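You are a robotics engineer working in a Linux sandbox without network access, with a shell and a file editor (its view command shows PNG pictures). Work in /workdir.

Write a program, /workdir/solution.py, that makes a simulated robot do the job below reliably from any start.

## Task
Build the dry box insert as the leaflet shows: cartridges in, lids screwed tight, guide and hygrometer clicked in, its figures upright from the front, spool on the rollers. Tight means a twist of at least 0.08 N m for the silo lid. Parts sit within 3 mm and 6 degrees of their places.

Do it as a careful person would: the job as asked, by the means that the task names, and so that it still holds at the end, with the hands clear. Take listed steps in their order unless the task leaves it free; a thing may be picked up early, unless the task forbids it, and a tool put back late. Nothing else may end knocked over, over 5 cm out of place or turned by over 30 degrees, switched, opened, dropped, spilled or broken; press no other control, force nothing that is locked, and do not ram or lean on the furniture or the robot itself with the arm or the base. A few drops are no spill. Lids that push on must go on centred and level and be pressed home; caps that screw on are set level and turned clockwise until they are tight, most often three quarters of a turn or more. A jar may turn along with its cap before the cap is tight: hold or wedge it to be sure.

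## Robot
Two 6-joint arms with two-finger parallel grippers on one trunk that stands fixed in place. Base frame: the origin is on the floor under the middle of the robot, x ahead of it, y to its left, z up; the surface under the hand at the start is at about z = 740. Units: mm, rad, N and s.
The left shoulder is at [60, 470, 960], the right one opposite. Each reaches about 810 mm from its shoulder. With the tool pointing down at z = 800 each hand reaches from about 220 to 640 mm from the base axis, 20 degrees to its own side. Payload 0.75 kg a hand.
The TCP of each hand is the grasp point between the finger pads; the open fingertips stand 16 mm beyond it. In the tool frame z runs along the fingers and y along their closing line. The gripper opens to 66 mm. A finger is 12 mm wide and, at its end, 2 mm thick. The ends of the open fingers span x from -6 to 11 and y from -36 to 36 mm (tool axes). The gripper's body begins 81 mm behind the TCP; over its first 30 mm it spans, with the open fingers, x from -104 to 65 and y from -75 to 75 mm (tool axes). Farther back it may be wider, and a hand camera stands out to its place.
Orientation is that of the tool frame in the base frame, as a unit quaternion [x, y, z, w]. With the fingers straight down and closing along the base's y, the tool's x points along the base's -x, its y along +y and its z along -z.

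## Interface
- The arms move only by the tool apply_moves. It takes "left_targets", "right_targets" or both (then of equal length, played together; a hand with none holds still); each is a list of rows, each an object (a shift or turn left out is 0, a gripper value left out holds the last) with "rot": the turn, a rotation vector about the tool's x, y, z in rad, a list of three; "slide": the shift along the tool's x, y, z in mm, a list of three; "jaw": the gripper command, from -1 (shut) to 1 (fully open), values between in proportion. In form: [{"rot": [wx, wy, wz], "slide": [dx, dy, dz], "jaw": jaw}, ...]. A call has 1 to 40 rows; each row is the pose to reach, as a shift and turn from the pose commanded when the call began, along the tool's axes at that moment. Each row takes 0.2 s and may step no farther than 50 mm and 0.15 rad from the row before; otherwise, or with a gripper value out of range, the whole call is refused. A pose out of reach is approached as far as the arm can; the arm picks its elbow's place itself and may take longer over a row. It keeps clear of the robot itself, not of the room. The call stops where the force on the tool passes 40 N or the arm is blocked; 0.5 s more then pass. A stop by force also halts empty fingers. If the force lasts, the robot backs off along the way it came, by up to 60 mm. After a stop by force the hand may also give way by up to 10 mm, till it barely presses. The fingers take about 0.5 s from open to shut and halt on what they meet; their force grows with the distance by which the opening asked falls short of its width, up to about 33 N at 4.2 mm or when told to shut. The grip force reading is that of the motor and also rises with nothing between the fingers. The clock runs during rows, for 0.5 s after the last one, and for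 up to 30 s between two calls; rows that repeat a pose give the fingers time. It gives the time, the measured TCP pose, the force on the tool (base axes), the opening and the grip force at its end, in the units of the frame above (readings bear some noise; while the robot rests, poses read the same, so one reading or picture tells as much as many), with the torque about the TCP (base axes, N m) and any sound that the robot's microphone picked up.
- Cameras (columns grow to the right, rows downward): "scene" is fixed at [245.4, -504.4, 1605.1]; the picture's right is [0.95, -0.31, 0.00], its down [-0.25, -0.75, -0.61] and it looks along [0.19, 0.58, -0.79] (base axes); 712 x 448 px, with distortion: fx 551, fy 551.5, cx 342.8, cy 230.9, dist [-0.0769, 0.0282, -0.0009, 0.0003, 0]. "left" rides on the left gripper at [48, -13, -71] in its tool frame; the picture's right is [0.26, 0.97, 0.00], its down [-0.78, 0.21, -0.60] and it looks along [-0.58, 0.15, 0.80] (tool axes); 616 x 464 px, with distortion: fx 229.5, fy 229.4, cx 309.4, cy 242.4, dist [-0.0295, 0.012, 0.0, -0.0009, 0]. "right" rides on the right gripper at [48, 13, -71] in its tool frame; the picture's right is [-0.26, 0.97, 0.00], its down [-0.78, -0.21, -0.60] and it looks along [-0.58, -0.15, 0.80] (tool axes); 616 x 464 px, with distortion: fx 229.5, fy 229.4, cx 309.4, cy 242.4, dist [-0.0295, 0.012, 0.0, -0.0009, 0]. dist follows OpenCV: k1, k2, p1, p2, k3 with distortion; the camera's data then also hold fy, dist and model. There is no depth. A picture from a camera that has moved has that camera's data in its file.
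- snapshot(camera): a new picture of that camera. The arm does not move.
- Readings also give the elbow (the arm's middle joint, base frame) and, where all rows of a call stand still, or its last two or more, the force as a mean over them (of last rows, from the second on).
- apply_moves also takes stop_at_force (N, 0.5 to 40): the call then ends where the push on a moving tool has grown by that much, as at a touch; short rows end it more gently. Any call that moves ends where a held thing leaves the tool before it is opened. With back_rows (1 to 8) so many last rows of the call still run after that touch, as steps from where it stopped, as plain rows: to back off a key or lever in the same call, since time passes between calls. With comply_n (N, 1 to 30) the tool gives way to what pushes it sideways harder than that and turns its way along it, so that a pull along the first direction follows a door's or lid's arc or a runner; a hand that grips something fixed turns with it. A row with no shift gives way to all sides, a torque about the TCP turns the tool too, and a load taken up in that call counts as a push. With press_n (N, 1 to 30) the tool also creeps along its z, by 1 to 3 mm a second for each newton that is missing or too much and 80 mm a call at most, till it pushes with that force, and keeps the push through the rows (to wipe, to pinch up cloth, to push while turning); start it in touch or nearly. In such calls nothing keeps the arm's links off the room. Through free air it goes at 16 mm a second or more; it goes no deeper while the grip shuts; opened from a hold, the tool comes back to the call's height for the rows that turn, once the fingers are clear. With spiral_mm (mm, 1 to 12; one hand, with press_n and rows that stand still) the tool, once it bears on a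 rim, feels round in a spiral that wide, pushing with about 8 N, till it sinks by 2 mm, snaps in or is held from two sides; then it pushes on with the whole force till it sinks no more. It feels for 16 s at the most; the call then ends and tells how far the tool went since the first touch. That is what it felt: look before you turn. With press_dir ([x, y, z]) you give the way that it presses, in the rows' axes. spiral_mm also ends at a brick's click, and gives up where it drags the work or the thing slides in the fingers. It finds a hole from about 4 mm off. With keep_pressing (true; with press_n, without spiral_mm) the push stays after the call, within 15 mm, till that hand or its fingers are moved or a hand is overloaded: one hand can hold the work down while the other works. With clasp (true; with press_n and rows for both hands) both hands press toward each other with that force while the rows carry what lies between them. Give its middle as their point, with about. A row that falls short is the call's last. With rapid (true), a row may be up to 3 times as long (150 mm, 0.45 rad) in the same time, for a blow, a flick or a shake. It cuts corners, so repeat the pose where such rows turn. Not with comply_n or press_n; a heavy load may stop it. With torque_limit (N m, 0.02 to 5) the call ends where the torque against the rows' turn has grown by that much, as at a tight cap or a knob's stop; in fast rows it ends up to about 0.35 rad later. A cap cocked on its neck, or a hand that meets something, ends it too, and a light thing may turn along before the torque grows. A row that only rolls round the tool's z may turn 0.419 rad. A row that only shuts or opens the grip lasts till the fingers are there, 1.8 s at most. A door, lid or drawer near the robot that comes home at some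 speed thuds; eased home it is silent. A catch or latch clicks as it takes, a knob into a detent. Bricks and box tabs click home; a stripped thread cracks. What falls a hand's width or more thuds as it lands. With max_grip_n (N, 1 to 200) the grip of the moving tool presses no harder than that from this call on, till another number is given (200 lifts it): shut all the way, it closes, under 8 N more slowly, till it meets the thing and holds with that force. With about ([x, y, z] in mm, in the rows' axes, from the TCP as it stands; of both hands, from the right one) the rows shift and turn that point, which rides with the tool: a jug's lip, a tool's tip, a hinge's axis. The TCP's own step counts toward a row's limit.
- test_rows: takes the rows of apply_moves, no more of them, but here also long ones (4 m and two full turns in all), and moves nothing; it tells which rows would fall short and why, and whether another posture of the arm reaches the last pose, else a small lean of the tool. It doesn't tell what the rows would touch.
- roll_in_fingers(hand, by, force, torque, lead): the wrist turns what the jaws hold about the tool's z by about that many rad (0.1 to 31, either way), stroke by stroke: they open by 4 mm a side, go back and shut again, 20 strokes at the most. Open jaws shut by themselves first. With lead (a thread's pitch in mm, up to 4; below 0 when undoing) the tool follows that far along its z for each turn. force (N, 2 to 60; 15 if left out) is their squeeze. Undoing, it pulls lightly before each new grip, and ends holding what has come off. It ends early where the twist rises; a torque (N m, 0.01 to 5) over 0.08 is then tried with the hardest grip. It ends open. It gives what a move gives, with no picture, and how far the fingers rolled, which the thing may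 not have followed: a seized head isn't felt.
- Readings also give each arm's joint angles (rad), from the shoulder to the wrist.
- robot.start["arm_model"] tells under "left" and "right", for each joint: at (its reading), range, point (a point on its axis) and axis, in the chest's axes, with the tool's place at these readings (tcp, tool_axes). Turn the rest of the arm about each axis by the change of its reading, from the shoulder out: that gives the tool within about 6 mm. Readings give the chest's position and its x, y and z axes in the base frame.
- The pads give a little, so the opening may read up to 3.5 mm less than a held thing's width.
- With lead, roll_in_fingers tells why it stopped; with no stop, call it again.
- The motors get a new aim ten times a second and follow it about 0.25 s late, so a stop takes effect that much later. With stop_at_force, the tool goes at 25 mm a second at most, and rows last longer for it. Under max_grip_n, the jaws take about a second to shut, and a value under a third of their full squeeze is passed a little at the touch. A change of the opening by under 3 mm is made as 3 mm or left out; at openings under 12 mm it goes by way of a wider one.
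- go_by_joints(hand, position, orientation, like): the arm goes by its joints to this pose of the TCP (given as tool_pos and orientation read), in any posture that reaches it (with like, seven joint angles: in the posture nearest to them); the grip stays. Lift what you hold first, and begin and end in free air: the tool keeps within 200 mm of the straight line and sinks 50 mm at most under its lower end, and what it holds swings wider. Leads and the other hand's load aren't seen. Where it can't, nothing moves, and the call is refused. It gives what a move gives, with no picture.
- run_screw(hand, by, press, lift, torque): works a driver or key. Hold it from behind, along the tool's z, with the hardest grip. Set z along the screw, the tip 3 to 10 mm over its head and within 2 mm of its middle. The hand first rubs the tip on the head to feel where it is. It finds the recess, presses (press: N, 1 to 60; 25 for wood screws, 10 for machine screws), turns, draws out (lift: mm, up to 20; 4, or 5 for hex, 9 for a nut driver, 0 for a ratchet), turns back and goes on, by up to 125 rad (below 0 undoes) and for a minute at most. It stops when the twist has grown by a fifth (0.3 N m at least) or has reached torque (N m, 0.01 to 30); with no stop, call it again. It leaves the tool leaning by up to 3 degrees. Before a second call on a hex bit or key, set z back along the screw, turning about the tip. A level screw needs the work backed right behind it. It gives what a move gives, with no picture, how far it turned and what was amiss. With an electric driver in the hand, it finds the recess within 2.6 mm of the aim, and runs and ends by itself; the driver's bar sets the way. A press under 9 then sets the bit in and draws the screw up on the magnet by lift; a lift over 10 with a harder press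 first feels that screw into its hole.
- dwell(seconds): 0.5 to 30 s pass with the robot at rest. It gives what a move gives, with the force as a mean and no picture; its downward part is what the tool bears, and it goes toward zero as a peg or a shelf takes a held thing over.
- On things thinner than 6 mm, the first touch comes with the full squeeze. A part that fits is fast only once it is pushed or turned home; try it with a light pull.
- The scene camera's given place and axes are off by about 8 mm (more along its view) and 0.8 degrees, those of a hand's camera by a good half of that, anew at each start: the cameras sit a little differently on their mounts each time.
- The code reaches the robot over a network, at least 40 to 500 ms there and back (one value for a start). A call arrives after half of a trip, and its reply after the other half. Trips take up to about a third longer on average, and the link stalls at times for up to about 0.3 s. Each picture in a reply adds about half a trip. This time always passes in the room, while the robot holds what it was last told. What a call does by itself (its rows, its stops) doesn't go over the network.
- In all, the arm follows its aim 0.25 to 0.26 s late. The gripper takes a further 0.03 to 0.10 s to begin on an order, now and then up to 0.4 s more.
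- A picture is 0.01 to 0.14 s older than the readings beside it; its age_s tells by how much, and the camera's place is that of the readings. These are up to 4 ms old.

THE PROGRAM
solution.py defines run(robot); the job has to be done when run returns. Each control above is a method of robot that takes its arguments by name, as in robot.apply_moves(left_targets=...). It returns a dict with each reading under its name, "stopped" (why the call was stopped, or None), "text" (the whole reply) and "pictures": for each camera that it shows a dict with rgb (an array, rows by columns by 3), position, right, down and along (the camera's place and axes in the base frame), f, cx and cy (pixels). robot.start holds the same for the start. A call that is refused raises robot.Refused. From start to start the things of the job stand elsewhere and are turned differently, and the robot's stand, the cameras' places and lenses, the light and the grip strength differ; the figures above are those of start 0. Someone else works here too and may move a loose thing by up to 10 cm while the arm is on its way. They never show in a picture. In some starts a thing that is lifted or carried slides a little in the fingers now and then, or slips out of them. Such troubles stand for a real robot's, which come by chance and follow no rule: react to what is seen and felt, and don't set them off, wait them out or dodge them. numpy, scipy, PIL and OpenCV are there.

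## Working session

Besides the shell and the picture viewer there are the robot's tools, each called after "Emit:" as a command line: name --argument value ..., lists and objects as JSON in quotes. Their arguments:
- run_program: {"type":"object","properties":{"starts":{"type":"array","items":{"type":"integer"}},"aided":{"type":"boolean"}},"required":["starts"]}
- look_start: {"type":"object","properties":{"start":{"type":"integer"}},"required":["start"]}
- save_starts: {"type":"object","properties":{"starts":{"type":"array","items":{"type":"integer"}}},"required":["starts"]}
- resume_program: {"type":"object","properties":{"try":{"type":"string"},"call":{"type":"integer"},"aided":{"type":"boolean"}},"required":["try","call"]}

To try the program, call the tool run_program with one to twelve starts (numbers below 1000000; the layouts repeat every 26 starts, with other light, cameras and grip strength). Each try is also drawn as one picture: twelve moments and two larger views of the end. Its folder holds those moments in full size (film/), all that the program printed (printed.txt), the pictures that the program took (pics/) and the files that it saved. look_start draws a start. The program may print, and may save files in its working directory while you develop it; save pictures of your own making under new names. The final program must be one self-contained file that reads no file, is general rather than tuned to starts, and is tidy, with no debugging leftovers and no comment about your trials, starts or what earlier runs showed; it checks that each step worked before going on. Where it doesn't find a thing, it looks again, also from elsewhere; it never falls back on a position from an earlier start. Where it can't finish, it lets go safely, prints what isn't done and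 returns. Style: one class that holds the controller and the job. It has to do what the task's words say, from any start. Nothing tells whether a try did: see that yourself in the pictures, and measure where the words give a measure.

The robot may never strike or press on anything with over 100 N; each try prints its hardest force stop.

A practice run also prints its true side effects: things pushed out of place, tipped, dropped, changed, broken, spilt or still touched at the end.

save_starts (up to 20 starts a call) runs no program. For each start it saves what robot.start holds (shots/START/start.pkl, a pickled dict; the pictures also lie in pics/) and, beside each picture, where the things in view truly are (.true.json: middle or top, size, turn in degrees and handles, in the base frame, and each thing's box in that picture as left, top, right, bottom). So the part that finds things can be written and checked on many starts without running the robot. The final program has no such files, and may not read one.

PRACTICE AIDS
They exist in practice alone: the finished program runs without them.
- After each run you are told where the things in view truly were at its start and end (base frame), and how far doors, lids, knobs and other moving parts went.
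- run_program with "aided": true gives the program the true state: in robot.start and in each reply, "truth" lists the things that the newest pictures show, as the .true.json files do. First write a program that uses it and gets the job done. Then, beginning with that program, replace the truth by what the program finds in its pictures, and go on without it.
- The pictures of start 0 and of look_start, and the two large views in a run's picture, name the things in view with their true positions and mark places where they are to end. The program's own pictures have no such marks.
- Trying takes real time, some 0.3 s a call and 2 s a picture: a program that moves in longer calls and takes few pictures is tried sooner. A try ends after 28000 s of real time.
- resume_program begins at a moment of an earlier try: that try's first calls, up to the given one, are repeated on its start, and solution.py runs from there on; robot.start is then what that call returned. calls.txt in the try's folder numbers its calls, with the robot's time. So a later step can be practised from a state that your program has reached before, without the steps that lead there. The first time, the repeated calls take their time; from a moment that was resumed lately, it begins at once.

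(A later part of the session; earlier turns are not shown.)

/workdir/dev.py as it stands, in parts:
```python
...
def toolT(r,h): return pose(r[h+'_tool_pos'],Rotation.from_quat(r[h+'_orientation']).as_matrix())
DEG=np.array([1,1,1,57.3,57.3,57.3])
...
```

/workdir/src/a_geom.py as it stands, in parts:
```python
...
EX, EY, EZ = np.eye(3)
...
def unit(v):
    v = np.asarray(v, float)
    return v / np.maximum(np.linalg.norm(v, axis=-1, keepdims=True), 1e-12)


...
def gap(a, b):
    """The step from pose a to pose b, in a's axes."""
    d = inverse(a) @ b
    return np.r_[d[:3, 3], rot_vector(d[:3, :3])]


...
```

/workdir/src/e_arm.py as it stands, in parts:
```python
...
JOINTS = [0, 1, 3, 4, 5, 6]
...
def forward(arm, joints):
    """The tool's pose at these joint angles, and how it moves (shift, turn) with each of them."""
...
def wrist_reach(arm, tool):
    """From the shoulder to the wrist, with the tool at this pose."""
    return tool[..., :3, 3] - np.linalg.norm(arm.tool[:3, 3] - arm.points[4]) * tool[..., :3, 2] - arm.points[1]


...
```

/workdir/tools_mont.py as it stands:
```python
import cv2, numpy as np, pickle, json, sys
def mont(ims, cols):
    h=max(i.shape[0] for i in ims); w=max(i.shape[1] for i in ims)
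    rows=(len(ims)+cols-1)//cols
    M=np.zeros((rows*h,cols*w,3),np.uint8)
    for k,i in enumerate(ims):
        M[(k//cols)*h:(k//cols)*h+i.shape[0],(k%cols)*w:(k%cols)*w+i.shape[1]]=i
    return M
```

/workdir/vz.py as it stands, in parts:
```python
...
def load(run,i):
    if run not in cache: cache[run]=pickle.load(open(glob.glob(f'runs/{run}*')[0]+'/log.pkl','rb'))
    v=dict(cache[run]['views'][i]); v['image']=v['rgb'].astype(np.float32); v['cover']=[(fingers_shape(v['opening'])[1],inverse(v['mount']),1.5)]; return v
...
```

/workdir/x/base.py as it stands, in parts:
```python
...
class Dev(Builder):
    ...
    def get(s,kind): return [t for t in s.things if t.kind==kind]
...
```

```bash
cd /workdir; for s in 1 7; do grep -v "^ look" runs/014_start$s/printed.txt | cut -c1-200 | head -90; done
```

```text
  swing left 0.9s [-0.1  0.2 -2.7]
  swing right 1.0s [ 0.2 -0.1 -0.3]
left mount True [ 0.6  1.9  2.1 -0.1  0.1  0. ]
right mount True [ 0.1 -3.9  9.8 -0.1  0.1 -0.1]
chassis [383.5 -22.5 -37.9]
  TRUE chassis [355.0, -31.0, 762.0] -37.0 0 [740.0, 785.0]
cartridge picked True 28.3 0.89/81 [ 0.4 -0.3  1.3  0.1 -0.1 -0. ] view 15
   load True 0.91/67 [ 0.2 -0.3  1.1 -0.   0.   0. ] chassis True 0.76/192 2.1 miss [  0.5   1.5 -74.3]
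   load True 0.81/59 [-0.   0.2 -0.6 -0.1  0.   0. ] chassis True 0.54/123 0.1 miss [  0.2   0.7 -45.1]
  z 33 miss [ -0.5   0.5 -32.3] F [1.7 0.1 2.4] 
  z 3 miss [-0.4  1.2 -3.3] F [2.2 0.1 5.5] 
  seen True 0.85/45 [ 1.  -1.1  2.7 -0.5 -1.   0. ] [100.   -1.1   7.7]
lid picked True 44.8 0.79/92 [-0.3  1.2  1.7 -0.2  0.  -0. ] view 21
   load True 0.76/78 [-0.1 -0.3  0.1 -1.6 -0.1 -0. ] chassis True 0.62/121 0.8 miss [ -1.6   0.8 -62.4]
   load True 0.79/80 [-0.  -0.  -0.  -0.1  0.1 -0. ] chassis True 0.66/94 0.6 miss [ -1.5   1.  -28. ]
  z 15 miss [  0.    0.4 -13.9] F [-0.7 -0.9  1.7] 
  z 3 miss [-0.3 -0.4 -8.8] F [-5.7 -4.8 10.9] 
  REL lid [96.6 -0.3 41. ] z [ 0.  0. 10.] x [-6.6 -7.5  0. ]
roll -1.3019999617514764
 stroke 3.8779999469061233 2.5759999851546467 [-1.5 -1.5 -3.9] [-3.9 -5.5  8.6] [-0.05, 0.35, 0.03] 
  REL lid [99.4 -0.7 39. ] z [ 0.  0. 10.] x [9.9 1.2 0. ]
  TRUE chassis [356.0, -30.0, 762.0] -37.0 0 [740.0, 785.0]
 regrip -1.4359998158260836 [ 0.7 -0.2 -0.4] 45.4
 stroke 7.763999864310916 2.4500000109649127 [-3.8 -6.6 -0.4] [-2.6 -3.3 10.3] [-0.22, 0.19, 0.04] 
  REL lid [98.7 -1.2 38. ] z [ 0.  0. 10.] x [-7.7  6.4  0. ]
  TRUE chassis [358.0, -28.0, 762.0] -36.0 0 [740.0, 785.0]
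 regrip -1.540999851485391 [ 0.9 -0.8 -0.9] 45.6
STOP stopped in row 36 (right hand): the torque grew by the amount asked; the commanded pose is now the measured one
 stroke 11.25099943302287 1.9389999543367564 [ -6.2 -13.6   2.7] [2.4 3.5 2.5] [-0.08, 0.09, -0.2] stopped in row 36 (right hand): the torque grew by the amount asked; the commanded pose is now the me
  REL lid [99.1  1.6 36. ] z [ 0.  0. 10.] x [ 5.6 -8.3  0. ]
  TRUE chassis [360.0, -25.0, 762.0] -36.0 0 [740.0, 785.0]
 step 0.002 [-3.2 -2.7  8.1] 0.01 
  REL lid [98.8 -1.  36. ] z [ 0.  0. 10.] x [ 5.6 -8.3  0. ]
  TRUE chassis [361.0, -25.0, 762.0] -35.0 0 [740.0, 785.0]
 step 0.022 [-7.7 -7.9  9.8] 0.14 
  REL lid [98.8 -1.  36. ] z [ 0.  0. 10.] x [ 5.3 -8.5  0. ]
  TRUE chassis [361.0, -25.0, 762.0] -35.0 0 [740.0, 785.0]
 step 0.030 [-10.2  -9.9   9.7] 0.1 
  REL lid [98.8 -1.  36. ] z [ 0.  0. 10.] x [ 5.2 -8.6  0. ]
  TRUE chassis [361.0, -24.0, 762.0] -35.0 0 [740.0, 785.0]
 step 0.026 [-6.  -6.3 10.8] 0.17 
  REL lid [99.6 -0.4 36. ] z [ 0.  0. 10.] x [ 4.8 -8.7  0. ]
  TRUE chassis [361.0, -24.0, 762.0] -35.0 0 [740.0, 785.0]
 step 0.025 [-3.8 -4.   9.4] 0.18 
  REL lid [99.6 -0.4 36. ] z [ 0.  0. 10.] x [ 4.8 -8.7  0. ]
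  TRUE chassis [361.0, -24.0, 762.0] -35.0 0 [740.0, 785.0]
 step 0.017 [-6.7 -6.8  8.3] 0.29 
  REL lid [99.6 -0.4 36. ] z [ 0.  0. 10.] x [ 4.8 -8.7  0. ]
  TRUE chassis [361.0, -24.0, 762.0] -35.0 0 [740.0, 785.0]
 step 0.026 [-9.  -9.2  9.5] 0.3 
  REL lid [98.8 -1.  36. ] z [ 0.  0. 10.] x [ 4.8 -8.7  0. ]
  TRUE chassis [362.0, -24.0, 762.0] -35.0 0 [740.0, 785.0]
 step 0.025 [-5.  -5.   9.9] 0.35 
  REL lid [98.9  0.2 36. ] z [ 0.  0. 10.] x [ 5.  -8.7  0. ]
  TRUE chassis [362.0, -23.0, 762.0] -36.0 0 [740.0, 785.0]
  seen True 0.85/99 [-0.8 14.   1.3 -0.7 -0.7 -0. ] [98.2 14.  37.3]
  swing right 1.4s [0.4 0.5 2.2]
hygrometer fetched True 39.3 0.76/108 [ 0.3 -0.4  1.1  0.1 -0.  -0.3] view 27
  swing right 2.5s [ 2.5 -0.9  1.8]
hygrometer picked True 39.5 0.75/106 [ 0.  -0.1  1.4 -0.2 -0.1 -0. ] view 31
   load True 0.58/70 [ 0.3  0.4  0.3 -0.1  0.   0.2] chassis False 0.50/100 69.7 miss [  0.5  -1.  -43.8]
   load True 0.67/79 [ 0.4  1.6 -1.6  1.8  0.9  0.5] chassis False 0.16/24 40.0 miss [ -1.1   1.7 -12.2]
  z 1 miss [-3.6 -0.8 -5.6] F [-4.4 -7.5  8.7] 
  push 8 miss [-3.7 -1.  -5.6] F [-3.1 -6.   9.3] 
  REL hygrometer [ -1.5 -77.7  12. ] z [ 0.  0. 10.] x [10.  -0.3  0. ]
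  push 15 miss [-4.2 -1.7 -5.4] F [-4.8 -8.  16. ] 
  REL hygrometer [ -1.2 -76.3  12. ] z [ 0.  0. 10.] x [10.  -0.3  0. ]
  push 22 miss [-5.2 -3.3 -5.1] F [-5.4 -9.1 22. ] 
  REL hygrometer [ -1.  -74.9  12. ] z [ 0.  0. 10.] x [10.  -0.2  0. ]
  push 30 miss [-8.7 -6.  -1.8] F [ -6.3 -11.1  27.5] 
  REL hygrometer [ -0.4 -70.7   5. ] z [ 0.  0. 10.] x [10.  -0.3  0. ]
  seen True 0.77/106 [  2.1   8.5   1.2 -11.5   4.6   2.9] [  2.1 -59.5   5.2]
  swing right 1.4s [0.4 0.5 0.5]
guide picked True 18.8 0.83/57 [-0.2  0.3  0.2 -0.  -0.   0.5] view 37
   load True 0.79/42 [ 0.4 -0.   0.4 -0.1 -0.6 -0.2] chassis True 0.56/132 44.4 miss [  3.4   4.6 -46.2]
   load True 0.75/40 [-0.  -0.   0.4  0.  -0.1 -0.1] chassis True 0.58/129 7.4 miss [  0.1   0.5 -20.2]
  z 6 miss [ -0.4   0.2 -11.1] F [ 0.7 -1.8 16.6] 
  push 8 miss [ 0.  -0.2 -8.2] F [-1.3  0.8  9.2] 
  REL guide [-146.1   -1.1   11. ] z [ 0.  0. 10.] x [10.  0.  0.]
  push 15 miss [-0.6 -0.  -1.5] F [-0.5 -0.  14.8] heard: snap
  REL guide [-145.9    0.3    5. ] z [ 0.  0. 10.] x [10.  0.  0.]
  push 22 miss [-0.9  0.3 -1.5] F [-0.8  1.5 22.2] 
  REL guide [-145.3   -0.5    5. ] z [ 0.  0. 10.] x [10.  0.  0.]
  push 30 miss [-1.3  0.9 -1.3] F [-1.8  3.8 31.2] 
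  REL guide [-146.1   -1.1    5. ] z [ 0.  0. 10.] x [10.  0.  0.]
  seen True 0.87/61 [-2.2 -1.1  0.4 -1.2  1.8 -0.2] [-148.2   -1.1    4.4]
  swing left 1.3s [ 0.3 -0.2  0.2]
  REL lid [98.9  0.2 36. ] z [ 0.  0. 10.] x [ 5.  -8.7  0. ]
  REL hygrometer [  0.1 -67.9   6. ] z [ 0.  0. 10.] x [10.   0.5  0. ]
  REL guide [-146.1   -1.1    5. ] z [ 0.  0. 10.] x [10.  0.  0.]
  swing left 0.8s [-0.   0.4  0. ]
  swing right 0.8s [0. 0. 0.]
left mount True [ 3.  -1.6 11.3 -0.2  0.3 -0.3]
right mount True [1.6 1.1 2.7 0.3 0.  0.5]
chassis [377.7 -18.7 -29.6]
  TRUE chassis [350.0, -32.0, 762.0] -30.0 0 [740.0, 785.0]
cartridge picked True 28.5 0.91/83 [ 0.2 -0.1  0.3  0.1 -0.   0. ] view 15
   load True 0.89/65 [ 0.4  0.2  0.9  0.2 -0.1 -0. ] chassis True 0.69/139 0.6 miss [ -0.5   2.5 -73.1]
   load True 0.88/64 [-0.1  0.1 -0.4  0.  -0.  -0. ] chassis True 0.54/104 1.2 miss [  1.7   0.4 -42.8]
  z 33 miss [  0.5   0.9 -31.3] F [0.7 0.6 2.3] 
  z 3 miss [-0.3  0.6 -4.4] F [-0.5  0.6  7.1] 
  seen True 0.87/46 [ 0.4 -0.8  1.6 -0.8 -0.6  0. ] [99.4 -0.8  6.6]
lid picked True 45.9 0.74/87 [ 0.  -0.9  0.6  0.1 -0.  -0. ] view 21
   load True 0.81/87 [ 0.1 -0.   0.1 -1.4  0.2  0. ] chassis True 0.64/113 0.8 miss [  0.    1.  -53.8]
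   load True 0.83/90 [-0.   0.1 -0.   0.1 -0.  -0. ] chassis True 0.58/90 0.8 miss [ -0.3  -0.3 -31. ]
  z 15 miss [ -0.3   0.9 -15.8] F [1.  1.2 2.8] 
  z 3 miss [-0.4  0.8 -5.6] F [0.6 0.1 4.9] 
  REL lid [98.1  1.1 40. ] z [ 0.  0. 10.] x [5.6 8.3 0. ]
roll -1.3329999584157046
 stroke 3.8919996138133914 2.558999655397687 [-0.7 -2.1 -2.7] [-2.9 -3.4  9.7] [-0.23, -0.03, 0.06] 
  REL lid [98.6  0.2 39. ] z [ 0.  0. 10.] x [-9.8 -1.9  0. ]
  TRUE chassis [351.0, -30.0, 762.0] -30.0 0 [740.0, 785.0]
 regrip -1.4349994629743368 [ 0.5 -0.9 -0.1] 45.5
 stroke 7.77999916892948 2.4499999908209653 [-4.5 -7.3  0.4] [ 0.5  0.  11.3] [-0.22, 0.03, 0.04] 
  REL lid [98.6  0.2 37. ] z [ 0.  0. 10.] x [ 8.7 -4.8  0. ]
  TRUE chassis [354.0, -26.0, 762.0] -30.0 0 [740.0, 785.0]
 regrip -1.5569998311689282 [ 0.6 -2.4 -3.2] 44.4
STOP stopped in row 15 (right hand): the torque grew by the amount asked; the commanded pose is now the measured one
 stroke 9.200999142842864 -0.13599956494308485 [-1.8 -4.4  3.9] [3.6 4.9 3.7] [-0.15, -0.15, -0.12] stopped in row 15 (right hand): the torque grew by the amount asked; the commanded pose is now the m
  REL lid [98.6  1.4 36. ] z [ 0.  0. 10.] x [-3.3 -9.5  0. ]
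  TRUE chassis [354.0, -23.0, 762.0] -31.0 0 [740.0, 785.0]
 step 0.003 [-1.1 -1.7  7.7] 0.14 
  REL lid [99.1  0.5 36. ] z [ 0.  0. 10.] x [-3.4 -9.4  0. ]
  TRUE chassis [355.0, -21.0, 762.0] -31.0 0 [740.0, 785.0]
 step 0.021 [-1.4 -1.3 10.9] 0.1 
  REL lid [99.1  0.5 36. ] z [ 0.  0. 10.] x [-3.6 -9.3  0. ]
  TRUE chassis [355.0, -21.0, 762.0] -31.0 0 [740.0, 785.0]
 step 0.033 [-1.7 -1.8 10.5] 0.09 
  REL lid [99.1  0.5 36. ] z [ 0.  0. 10.] x [-3.9 -9.2  0. ]
  TRUE chassis [355.0, -21.0, 762.0] -31.0 0 [740.0, 785.0]
 step 0.028 [-8.  -8.2  8.4] 0.1 
  REL lid [98.8 -0.9 36. ] z [ 0.  0. 10.] x [-4.1 -9.1  0. ]
  TRUE chassis [356.0, -19.0, 762.0] -31.0 0 [740.0, 785.0]
 step 0.034 [ 0.9  1.2 12.8] 0.15 
  REL lid [99.6 -0.3 36. ] z [ 0.  0. 10.] x [-4.4 -9.   0. ]
  TRUE chassis [356.0, -19.0, 762.0] -31.0 0 [740.0, 785.0]
 step 0.020 [-5.7 -5.4  8.1] 0.1 
  REL lid [99.2  1.7 36. ] z [ 0.  0. 10.] x [-4.4 -9.   0. ]
  TRUE chassis [356.0, -18.0, 763.0] -32.0 0 [740.0, 785.0]
 step 0.030 [-5.6 -5.2  9.6] 0.17 
  REL lid [98.8  0.3 36. ] z [ 0.  0. 10.] x [-4.7 -8.8  0. ]
  TRUE chassis [357.0, -18.0, 763.0] -32.0 0 [740.0, 785.0]
 step 0.030 [-5.3 -5.3 10.7] 0.12 
  REL lid [99.4 -0.5 36. ] z [ 0.  0. 10.] x [-5.  -8.7  0. ]
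  TRUE chassis [357.0, -17.0, 763.0] -32.0 0 [740.0, 785.0]
  seen True 0.74/67 [ 0.1 10.3  2.5  0.3 -0.7  0.1] [99.1 10.3 38.5]
  swing right 1.1s [0.1 0.  0.5]
hygrometer fetched True 39.2 0.89/127 [-1.1 -0.2  0.9 -0.   0.1  0.1] view 27
hygrometer picked True 39.2 0.69/97 [-0.1  0.1  0.6 -0.2 -0.  -0.1] view 31
   load True 0.69/82 [ 0.4  0.4 -0.4  0.1  1.5  0.4] chassis False 0.16/31 53.2 miss [ -0.9  -1.7 -43.8]
   load True 0.67/80 [-0.1  0.5 -0.5  0.7  0.2  0. ] chassis False 0.18/30 36.5 miss [ -1.4  -0.  -15. ]
  z 1 miss [-2.7 -2.7 -7.1] F [-3.3 -3.8  8.8] 
  push 8 miss [-3.1 -3.2 -7.1] F [-4.  -6.2  9.8] 
  REL hygrometer [  4.1 -80.1  12. ] z [ 0.  0. 10.] x [10.   0.3  0. ]
  push 15 miss [-4.4 -5.1 -6.7] F [-5.2 -7.8 15.6] 
  REL hygrometer [  3.9 -77.9  12. ] z [ 0.  0. 10.] x [10.   0.3  0. ]
  push 22 miss [-5.3 -5.8 -5.3] F [-6.  -9.2 21.4] 
  REL hygrometer [  3.3 -77.   10. ] z [ 0.  0. 10.] x [10.   0.2  0. ]
  push 30 miss [ -6.6 -11.8  -1.9] F [ -8.4 -11.2  27.3] 
  REL hygrometer [  0.7 -72.8   3. ] z [ 0.  0. 10.] x [10.   0.2  0. ]
  seen True 0.83/115 [ -0.4   9.7   3.2 -15.4  -1.6  -1.3] [ -0.4 -58.3   7.2]
  swing right 1.2s [-0.2 -0.4  0.4]
guide picked True 19.2 0.76/53 [-0.1  0.   0.1  0.1  0.1 -0.4] view 37
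   load True 0.73/44 [-0.1  0.9  1.4  1.  -0.8 -1.4] chassis False 0.21/41 18.9 miss [ -0.7  -1.1 -49.1]
   load True 0.81/48 [-0.2  0.1  0.3  0.2  0.  -0.2] chassis False 0.19/41 18.1 miss [  1.   -0.8 -20.6]
  z 6 miss [  0.6   0.7 -14.2] F [-3.3  5.  17. ] 
  push 8 miss [  0.5   0.8 -14.2] F [-2.9  4.2 10. ] 
  REL guide [-146.  -23.   17.] z [ 0.  0. 10.] x [10.   0.7  0. ]
  push 15 miss [  0.7   1.6 -13.9] F [-1.9  2.5 16.3] 
  REL guide [-145.5  -23.8   16. ] z [ 0.  0. 10.] x [10.   0.7  0. ]
  push 22 miss [  0.3   3.3 -13.6] F [-1.9  2.6 22.6] 
  REL guide [-145.   -24.7   16. ] z [ 0.  0. 10.] x [10.   0.9  0. ]
  push 30 miss [-1.3  3.3  1.3] F [-0.   0.7 23. ] 
  REL guide [-144.1  -24.1    5. ] z [ 0.  0. 10.] x [9.9 1.  0. ]
  seen True 0.67/58 [-4.6 -5.5  1.5  0.   0.7  1.8] [-150.6   -5.5    5.5]
  swing left 1.2s [0.2 0.1 0.4]
  REL lid [98.8  0.3 36. ] z [ 0.  0. 10.] x [-5.  -8.7  0. ]
  REL hygrometer [  0.7 -72.8   3. ] z [ 0.  0. 10.] x [10.  0.  0.]
  REL guide [-149.2  -27.3    5. ] z [ 0.  0. 10.] x [10.   0.9  0. ]
```

```bash
cd /workdir; cat > an_e.py <<'EOF'
from dev import *
np.set_printoptions(precision=1,suppress=True,linewidth=220,formatter={'float':lambda x:'%5.1f'%x})
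E=[]
for run in sys.argv[2:]:
  for d in glob.glob(f'runs/{run}*'):
    D=pickle.load(open(d+'/log.pkl','rb')); last={}
    for i,m in enumerate(D['moves']):
        h=m['hand']; p=last.get(h); last[h]=m
        if 'err' not in m or p is None or m['kw'].get('free') is False or m['kw'].get('push') or m['lost']: continue
        a=D['arms'][h]; T=forward(a,m['joints'])[0]; r=unit((T[:3,3]-a.points[1])*[1,1,0]); e=np.array([m['err']@r,m['err']@np.cross(EZ,r),m['err'][2]]); E.append(e)
        if sys.argv[1]=='v': print(d[-3:],i,h[0],'%3.0f'%m['dist'],'reach %.0f'%np.linalg.norm(wrist_reach(a,T)),'err',e,'dq',np.clip((m['joints']-p['joints'])*1000,-99,99),'way',m['way'].astype(int),'lag',(m['joints']-m['aim']+m['strain'])*1000,'exp',m['lag']*1000)
E=np.array(E); print(len(E),'mean',E.mean(0),'sd',E.std(0),'p95',np.percentile(np.abs(E),95,axis=0))
EOF
python3 an_e.py v 014_start1 | cut -c1-230; python3 an_e.py q 014 013
```

```text
rt1 2 l 477 reach 587 err [ -0.9   1.0  -7.9] dq [ 99.0  99.0 -99.0  -2.4  99.0 -86.0] way [ 1  1 -1 -1  1 -1] lag [ -4.6  12.2   4.1   1.6   5.8   2.9] exp [ -2.6  -4.5   8.5   2.0  -2.3   2.0]
rt1 3 l  94 reach 565 err [ -2.7  -1.3  -8.1] dq [-99.0  21.3  99.0  99.0 -99.0 -99.0] way [-1  1 -1  1  1 -1] lag [  5.7   4.0  21.8  -8.2  -7.0   8.3] exp [  2.0  -2.0   7.4  -3.0  -0.3   2.3]
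rt1 4 l 123 reach 565 err [ -2.2   0.9  -7.1] dq [ 99.0  -1.5  -2.1 -99.0   0.6  99.0] way [ 1  1 -1 -1  1  1] lag [ -5.7   4.8  22.4   6.2  -8.7  -6.9] exp [ -2.8  -0.5   9.9   1.6  -1.9  -2.1]
rt1 5 l  94 reach 404 err [ -2.8  -0.2  -3.7] dq [-99.0 -99.0  99.0  99.0 -99.0 -99.0] way [-1 -1  1  1 -1 -1] lag [  2.5  29.4   0.2   2.7   4.2  -4.3] exp [  2.7  26.5  -6.3  -3.9   3.8   3.4]
rt1 6 l 467 reach 327 err [ -1.0  -0.9  -1.8] dq [-99.0 -99.0  99.0  -9.0  99.0  99.0] way [-1  1 -1  1  1 -1] lag [  6.1   1.5  18.8  -1.8  -7.2   4.9] exp [  2.6   1.1  12.9  -2.3  -3.6   1.5]
rt1 7 r 474 reach 585 err [ -0.6  -0.2 -10.6] dq [ 99.0  99.0 -99.0  -3.4  99.0 -91.0] way [ 1  1 -1 -1  1 -1] lag [ -2.5   3.9  22.1   1.5 -11.8   6.6] exp [ -2.1  -7.5   7.6   2.0  -2.0   3.9]
rt1 8 r  96 reach 557 err [ -3.0  -0.0 -10.3] dq [ 99.0  -2.3  99.0 -99.0 -99.0  99.0] way [ 1  1 -1 -1  1  1] lag [ -1.8   8.4  18.7   1.9  -5.3  -6.0] exp [ -2.2  -5.0  10.1   2.0  -4.4  -1.8]
rt1 9 r 126 reach 557 err [ -2.0   0.3  -6.6] dq [-99.0  -5.5   0.8  99.0  -1.3 -99.0] way [-1  1 -1  1  1 -1] lag [  3.9   8.4  13.1  -3.4  -0.0   6.3] exp [  3.7  -2.5  12.3  -3.0  -4.7   4.2]
rt1 10 r  94 reach 394 err [ -2.6  -0.4  -5.6] dq [ 99.0 -99.0  99.0 -99.0 -99.0  99.0] way [ 1 -1  1 -1 -1  1] lag [ -4.0  33.0  -0.1  16.0   4.1 -15.9] exp [ -2.1  24.7  -4.6   1.9   4.6  -2.7]
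rt1 11 r 459 reach 328 err [ -1.1   2.2  -0.7] dq [-99.0 -99.0  99.0   2.2  99.0  81.0] way [-1  1 -1  1  1 -1] lag [ 13.5  -0.8  16.3  -2.9  -3.4   8.7] exp [  3.6   0.6  12.6  -2.3  -3.5   3.9]
rt1 12 r 492 reach 550 err [  0.2  -0.5  -4.6] dq [ 99.0  99.0 -99.0   3.6  54.2 -76.0] way [ 1  1 -1  1  1 -1] lag [ -3.5  13.5   5.0   0.5   1.2   0.5] exp [ -1.8   0.3  13.5  -2.3  -3.5   5.1]
rt1 14 r  46 reach 540 err [ -1.2  -1.2  -3.9] dq [  1.3  60.3  78.3   0.4 -99.0  12.0] way [ 1  1  1  1 -1  1] lag [ -3.9  10.4  -4.8  -2.7   6.8  -1.1] exp [ -2.2   2.8  -3.9  -2.3   4.8  -5.2]
rt1 15 r  23 reach 537 err [ -1.9   0.2  -1.7] dq [  2.2  47.9  23.7  -0.6 -74.0   0.0] way [ 1  1  1  1 -1 -1] lag [ -1.3   6.7  -2.0  -3.3   9.6   6.3] exp [ -2.2   4.7  -4.1  -2.3   5.3   4.3]
rt1 19 r  81 reach 579 err [ -1.2   0.8  -7.8] dq [  0.9 -85.0 -99.0   1.6  99.0  -2.0] way [ 1 -1 -1  1  1  1] lag [ -1.3  45.2   5.5  -0.6   3.3  -0.5] exp [ -2.2  28.2  11.5  -2.3  -1.8  -4.2]
rt1 20 r 306 reach 529 err [ -0.6  -1.3  -1.5] dq [-99.0 -99.0  99.0  -2.0 -99.0 -99.0] way [-1  1 -1  1  1 -1] lag [  3.8   7.2  12.9  -3.1  -2.0   7.8] exp [  5.9   6.0  10.0  -2.3  -0.5   4.3]
rt1 22 r  37 reach 517 err [ -1.1  -0.2  -1.5] dq [  5.9  41.3  82.6  -2.4 -99.0  11.0] way [ 1  1  1 -1 -1  1] lag [ -2.5   7.6  -0.9   3.2   6.6   0.7] exp [ -2.4   6.3  -3.8   4.4   6.7  -3.9]
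rt1 23 r  32 reach 513 err [ -0.7   1.3  -1.2] dq [  3.3  63.4  24.2  -2.2 -88.2   5.0] way [ 1  1  1  1 -1  1] lag [  0.8   8.5  -2.4  -5.2   7.7   5.7] exp [ -2.4   6.6  -3.1  -2.3   6.7  -2.7]
rt1 25 r  22 reach 517 err [ -1.2   0.4  -3.5] dq [  0.7 -38.6 -24.9   0.2  76.6  -0.0] way [ 1 -1 -1  1  1  1] lag [  0.4  41.3   4.8  -2.7   8.3   3.7] exp [ -2.4  31.1  11.0  -2.3  -0.8  -2.7]
rt1 26 r 138 reach 569 err [ -0.0   0.5  -1.3] dq [ 99.0  99.0 -99.0  -2.0  99.0 -99.0] way [ 1  1 -1  1  1 -1] lag [ -0.9   5.6  18.2  -3.7  -8.2   9.1] exp [ -2.4   7.9   9.5  -2.3   1.5   5.5]
rt1 27 r  22 reach 565 err [ -0.7  -0.6  -2.3] dq [ -0.5  31.3  37.6   1.8 -67.6  -7.0] way [ 1  1  1  1 -1 -1] lag [ -1.4   5.9   7.8  -2.0  -2.5   2.1] exp [ -2.0   7.3  -2.7  -2.3   6.9   6.4]
rt1 31 r  63 reach 570 err [  0.3   1.3  -4.6] dq [  1.7 -69.4 -91.0   1.9  99.0  -1.0] way [ 1 -1 -1  1  1 -1] lag [ -0.4  43.9   8.0  -0.8  -2.7   2.1] exp [ -2.0  33.3  12.4  -2.3  -1.7   6.4]
rt1 32 r 156 reach 578 err [ -1.2  -2.2  -1.0] dq [-99.0  78.2 -90.0  -8.5  18.5  99.0] way [-1  1 -1 -1  1  1] lag [  3.6   9.8  10.9  -1.4   3.3  -4.8] exp [  5.5   7.8  11.3   4.4  -2.0  -2.5]
rt1 34 r  37 reach 570 err [  0.3  -2.2   0.0] dq [  1.0  34.5  81.6   3.0 -99.0   3.0] way [ 1  1  1  1 -1  1] lag [ -4.7   9.1  -2.3  -4.4   4.8  -3.0] exp [ -2.2   8.3  -0.6  -2.3   4.9  -3.0]
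rt1 35 r  34 reach 567 err [ -0.7  -1.6  -0.2] dq [ -0.1  54.8  29.9  -0.0 -85.4   2.0] way [ 1  1  1  1 -1  1] lag [ -4.0   4.1   8.4  -4.6  -1.8  -2.5] exp [ -2.2   8.5  -1.0  -2.8   4.9  -3.0]
rt1 37 r  22 reach 567 err [ -2.8   0.4  -2.9] dq [  0.6 -49.1   2.6   0.2  54.7  -0.0] way [ 1 -1 -1  1  1  1] lag [ -3.7  34.5  24.1  -0.5  -4.2  -2.5] exp [ -2.2  35.7  11.9  -2.8  -1.2  -3.0]
rt1 38 r 166 reach 568 err [  0.6  -1.4   5.1] dq [ 99.0 -99.0  -3.8  -9.2  99.0 -99.0] way [ 1 -1 -1 -1  1 -1] lag [ -3.3  26.9  12.5   0.5   1.6  -0.7] exp [ -2.2  35.4  14.4   4.3  -1.9   6.2]
rt1 39 r  28 reach 565 err [  0.1  -1.8  -1.6] dq [  7.9  51.1  18.8 -20.7 -54.3  17.0] way [ 1  1  1 -1 -1  1] lag [ -5.8   6.5   7.8   3.7  -5.2  -3.1] exp [ -2.5   6.6   2.1   3.3   3.2  -3.6]
rt1 63 r 272 reach 515 err [ -2.3  -0.8  -1.4] dq [-99.0 -90.1  99.0  99.0 -99.0 -99.0] way [-1  1 -1  1  1 -1] lag [  4.5   3.6  22.7 -15.0  -1.3  17.3] exp [  4.7   6.6  14.8  -3.1  -1.7   4.6]
rt1 65 r  39 reach 544 err [ -1.3   0.9  -1.4] dq [ 13.8  99.0 -99.0 -55.8  26.2  68.0] way [ 1  1 -1 -1  1  1] lag [ -1.1   5.7  19.3  -7.2   1.0   5.0] exp [ -3.3   5.8  16.8   2.6  -1.6  -2.7]
rt1 66 r  32 reach 569 err [ -0.8   1.5  -0.9] dq [  8.2  99.0 -99.0 -28.1  48.8  29.0] way [ 1  1 -1 -1  1  1] lag [  1.2   4.1  23.3  -7.2  -5.1   5.4] exp [ -2.8   5.8  17.4   0.2  -1.0  -0.8]
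rt1 68 r  22 reach 568 err [ -1.9   0.4  -7.9] dq [  0.4 -46.2   8.4 -26.0  50.4  30.0] way [ 1 -1  1 -1  1  1] lag [  1.7  45.7   0.4  -4.2   4.1   4.1] exp [ -1.8  32.8   4.9  -1.7  -2.0   0.8]
rt1 69 r 185 reach 595 err [  0.2   0.1  -0.8] dq [ -0.8 -99.0 -99.0 -99.0  99.0  99.0] way [ 1  1 -1 -1  1  1] lag [  0.9   8.2  17.5   1.5  -0.9  -7.8] exp [ -1.8   6.2  18.5  -2.3  -0.5   1.6]
rt1 70 r 209 reach 330 err [ 11.4   5.9  11.7] dq [ 99.0 -99.0  99.0  99.0 -99.0 -99.0] way [ 1  1 -1  1 -1 -1] lag [ -4.2   3.4  10.4 3146.7 541.0 -3146.2] exp [ -1.8   6.7  18.3  -6.9   1.5   7.7]
rt1 73 r  63 reach 330 err [  7.3  11.3  12.5] dq [  1.3 -99.0   5.6 -99.0 -73.3  99.0] way [ 1 -1 -1 -1  1  1] lag [ -1.3  25.5  11.9 3160.0 500.9 -3157.3] exp [ -1.8  35.3  16.3  -0.6   0.2  -1.5]
rt1 74 r  20 reach 468 err [  1.1  -1.5   1.2] dq [ 63.7  99.0 -99.0 -99.0  99.0  99.0] way [-1  1 -1  1  1  1] lag [  0.7   1.6  16.8  -0.4  -3.7  -1.2] exp [  5.1   5.1  15.2  -3.6   2.7  -4.0]
rt1 76 r  44 reach 468 err [  1.1   0.3   0.6] dq [ 22.8  99.0   0.3   1.9 -95.3  -1.0] way [ 1  1 -1  1 -1 -1] lag [ -2.0   4.0  13.5  -2.3   3.0   9.2] exp [ -2.1   4.2  15.6  -2.8   4.3   4.6]
rt1 77 r  35 reach 468 err [  2.0  -1.2  -1.4] dq [ -5.0  89.8   1.1   3.0 -86.5 -14.0] way [-1  1  1 -1 -1 -1] lag [ -0.1  11.4  -5.5   6.3   3.8  -4.9] exp [  4.0   4.2   2.8   2.2   4.0   5.8]
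rt1 79 r  22 reach 470 err [  2.2  -0.7  -1.9] dq [  0.5 -52.3 -14.9  -5.8  66.2   1.0] way [-1 -1 -1 -1  1 -1] lag [  0.1  42.1   5.3  -0.6   0.5  -3.9] exp [  4.0  33.1  14.9   2.2   1.0   5.8]
rt1 80 r 194 reach 491 err [  0.1   1.3   0.5] dq [ 99.0  19.0 -99.0   8.9  88.0 -99.0] way [ 1  1 -1  1  1 -1] lag [  0.6   3.0  17.8  -2.5  -5.9   7.3] exp [ -2.1   6.7  12.5  -2.8   0.9   5.8]
rt1 81 r  24 reach 488 err [ -2.3  -1.5  -2.2] dq [ -5.0  51.2  19.5  -0.0 -64.1   1.0] way [-1  1  1  1 -1  1] lag [  1.2   5.9   9.1  -2.5  -1.6  -3.9] exp [  4.3   5.8   0.4  -2.7   3.3  -2.8]
rt1 89 r 480 reach 328 err [  0.0   0.2   6.1] dq [-99.0 -99.0  99.0  17.2  99.0   5.0] way [-1 -1 -1  1  1 -1] lag [  3.0  12.5  12.5  -0.1  -0.9   1.1] exp [  4.3  35.1  14.6  -2.7  -1.2   6.2]
rt1 90 l 331 reach 531 err [  0.2  -0.6  -3.7] dq [ 99.0  99.0 -99.0 -99.0  99.0 -99.0] way [ 1  1 -1 -1  1 -1] lag [ -0.4   9.2  13.7  -0.8  -7.3   7.9] exp [ -3.3   1.2  14.4   3.3  -4.5   2.3]
rt1 92 l  35 reach 514 err [ -1.6  -0.3  -3.8] dq [ -5.7  17.4  99.0  -1.9 -99.0   6.0] way [-1  1  1 -1 -1  1] lag [  4.9   8.3   0.8   1.3   0.4  -0.5] exp [  3.7   3.2  -4.2   2.3   3.4  -3.2]
rt1 93 l  31 reach 505 err [  0.2   0.2  -0.9] dq [ -9.7  43.9  52.9  -6.9 -99.0   3.0] way [-1  1  1 -1 -1  1] lag [  4.1   8.2  -6.5   1.0   5.0  -5.7] exp [  4.0   4.5  -3.0   2.3   2.6  -3.2]
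rt1 95 l  22 reach 509 err [  0.0   0.4  -2.8] dq [ -0.3 -38.9 -27.6   1.8  74.1  -7.0] way [-1 -1 -1  1  1 -1] lag [  3.8  38.6   7.2  -2.9   0.1   5.0] exp [  4.0  28.6  14.3  -2.6  -5.2   3.5]
rt1 96 l 306 reach 498 err [ -0.6  -0.2  -2.2] dq [ 99.0 -73.0  65.2  99.0  26.2  99.0] way [ 1  1 -1  1  1  1] lag [ -1.8  10.6  13.3  -3.2  -4.6  -3.2] exp [ -2.4   6.2  12.5  -2.6  -3.9  -3.7]
rt1 97 l  19 reach 494 err [  0.3  -0.2  -1.0] dq [ -6.6  39.9  25.1  -6.9 -59.1  23.0] way [-1  1  1 -1 -1  1] lag [  5.9   9.0  -4.1  -1.0   0.1   1.4] exp [  4.1   7.3  -4.4   1.9   3.6  -3.6]
rt1 105 l 465 reach 326 err [ -1.7   0.5   1.3] dq [-99.0 -99.0  99.0 -66.6  -8.3 -99.0] way [-1  1 -1 -1  1 -1] lag [  3.5   0.7  14.3   0.5   1.4   3.3] exp [  4.5   7.7  12.8   1.9  -4.3   4.3]
48 mean [ -0.3   0.2  -2.0] sd [  2.4   2.1   4.4] p95 [  3.0   2.2  10.5]
180 mean [ -0.6   0.1  -2.3] sd [  1.8   1.7   3.9] p95 [  3.1   2.2  10.2]
```

```bash
cd /workdir; cat > an_g.py <<'EOF'
from dev import *
np.set_printoptions(precision=1,suppress=True,linewidth=220)
rows=[]
def levers(a,q):
    T,J=forward(a,q); ax=J[3:].T; z=lambda p,j: (J[:3,j]+np.cross(ax[j],p-T[:3,3]))[2]
    w=T[:3,3]-200*T[:3,2]
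    return np.array([[J[2,j],z(w,j)*(j<3),J[2,j]-z(T[:3,3]+100*T[:3,0],j)] for j in range(6)])/1000, J
for run in sys.argv[1:]:
  for d in glob.glob(f'runs/{run}*'):
    D=pickle.load(open(d+'/log.pkl','rb')); last={}
    for i,m in enumerate(D['moves']):
        h=m['hand']; p=last.get(h); last[h]=m
        if 'err' not in m or p is None or m['kw'].get('free') is False or m['kw'].get('push') or m['lost']: continue
        lag=(m['joints']-m['aim']+m['strain'])*1000
        if np.abs(lag).max()>100: continue
        L,J=levers(D['arms'][h],m['joints']); rows.append((d.split('start')[1]+h[0],lag,m['way'],m['joints']-p['joints'],L,m['joints']))
G=sorted({r[0] for r in rows}); print(len(rows),G)
for j in range(6):
    R=[r for r in rows if abs(r[3][j])>0.01 and np.sign(r[3][j])==r[2][j]]
    y=np.array([r[1][j] for r in R]); w=np.array([r[2][j] for r in R]); L=np.array([r[4][j] for r in R]); g=np.array([[r[0]==k for k in G] for r in R])*1.
    for name,X in (('const',np.c_[g,g*w[:,None]]),('lever',np.c_[g,g*w[:,None],L[:,:2]]),('lever+',np.c_[g,g*w[:,None],L[:,:2],L[:,:2]*w[:,None]]),('pure',np.c_[L[:,:2],L[:,:2]*w[:,None],w,np.ones(len(w))])):
        c=np.linalg.lstsq(X,y,rcond=1e-4)[0]; e=y-X@c; print(j,len(y),name,'sd %.1f mad %.1f'%(e.std(),1.48*np.median(np.abs(e))),c if len(G)<7 or name=='pure' else c[2*len(G):])
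EOF
python3 an_g.py 013 014; python3 -c "
from dev import *
s=pickle.load(open('shots/0/start.pkl','rb')); print(s['arm_model']['left']['range'])"
```

```text
176 ['1l', '1r', '7l', '7r']
0 92 const sd 2.4 mad 1.9 [ 0.9  1.   0.7  0.5 -4.  -3.6 -4.  -2.2]
0 92 lever sd 2.4 mad 1.9 [ 0.9  1.   0.7  0.5 -4.  -3.6 -4.  -2.2  0.   0. ]
0 92 lever+ sd 2.4 mad 1.9 [ 0.9  1.   0.7  0.5 -4.  -3.6 -4.  -2.2  0.   0.   0.   0. ]
0 92 pure sd 2.5 mad 2.1 [ 0.   0.  -0.   0.  -3.3  0.8]
1 134 const sd 5.7 mad 4.7 [ 18.7  21.8  17.7  20.6 -10.4 -14.4 -13.2 -14.6]
1 134 lever sd 4.0 mad 4.0 [-10.3 -10.8  -9.9 -12.3 -14.8 -15.7 -14.7 -15.9  -2.8 -60.4]
1 134 lever+ sd 3.5 mad 3.3 [ -1.2  -2.   -2.6  -3.7   2.3   2.3   0.8   2.6  -9.4 -37.7  16.5  17.1]
1 134 pure sd 3.6 mad 3.6 [ -6.7 -41.9  16.   13.   -0.1  -3.5]
2 129 const sd 5.3 mad 5.6 [ 3.4  6.1  9.2 11.2 -5.8 -5.7 -6.5 -5.9]
2 129 lever sd 5.2 mad 5.1 [-10.7  -8.6  -4.4  -3.4  -5.1  -5.2  -5.7  -5.5 -12.1 -40. ]
2 129 lever+ sd 5.2 mad 5.1 [-10.8  -8.6  -4.5  -3.4  -1.1  -1.1  -1.9  -1.3 -10.5 -41.3   7.3   7.1]
2 129 pure sd 5.9 mad 5.6 [-10.8 -25.9   6.4  -5.   -4.9  -2.1]
3 64 const sd 15.7 mad 5.9 [ -1.1  -5.2 -10.6  -1.7  -3.7  -3.1 -12.    0.1]
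3 64 lever sd 15.6 mad 5.3 [ -1.3  -4.5 -11.7  -1.4  -2.   -2.6 -10.6   0.7 -74.4   0. ]
3 64 lever+ sd 15.6 mad 5.0 [ -2.3  -4.8 -12.4  -1.8  -2.1  -3.1 -10.2   0.4 -62.4   0.   44.7   0. ]
3 64 pure sd 16.6 mad 6.3 [-14.7   0.   95.6  -0.   -4.8  -6.5]
4 149 const sd 4.3 mad 4.2 [ 0.6  1.5 -3.  -1.8 -3.4 -2.6 -2.7 -3.9]
4 149 lever sd 4.1 mad 3.8 [  0.5   0.8  -3.2  -2.5  -2.8  -2.7  -2.5  -3.8 -27.8   0. ]
4 149 lever+ sd 4.1 mad 3.9 [  0.4   0.8  -3.2  -2.5  -2.8  -2.7  -2.5  -3.7 -27.9   0.    2.1   0. ]
4 149 pure sd 4.5 mad 3.8 [-30.   -0.   -0.2  -0.   -2.9  -1. ]
5 98 const sd 13.5 mad 5.9 [ 1.2  2.9  8.   0.7 -4.3 -3.6 -7.5 -1. ]
5 98 lever sd 13.5 mad 5.9 [ 1.2  2.9  8.   0.7 -4.3 -3.6 -7.5 -1.   0.   0. ]
5 98 lever+ sd 13.5 mad 5.9 [ 1.2  2.9  8.   0.7 -4.3 -3.6 -7.5 -1.   0.   0.  -0.   0. ]
5 98 pure sd 14.0 mad 6.1 [ 0.   0.  -0.   0.  -4.   3.2]
[[-3.05433, 3.05433], [-1.81514, 1.22173], [0.0, 0.0], [0.03491, 3.10669], [-3.05433, 3.05433], [-1.8326, 2.19911], [-3.05433, 3.05433]]
```

```bash
cd /workdir; python3 - <<'EOF'
from dev import *
for run in('014_start1','014_start7'):
  D=pickle.load(open(f'runs/{run}/log.pkl','rb')); E=[]
  for m in D['moves']:
    h=m['hand']; r=m['read']; T=forward(D['arms'][h],np.array(r[h+'_joint angles'])[JOINTS])[0]; E.append(gap(T,toolT(r,h))*DEG)
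  print(np.abs(E).max(0),np.std(E,0))
EOF
```

```text
[0.68 1.04 0.8  0.18 0.13 0.22] [0.32 0.33 0.34 0.06 0.06 0.07]
[0.77 0.93 0.8  0.17 0.18 0.23] [0.32 0.35 0.34 0.06 0.07 0.06]
```

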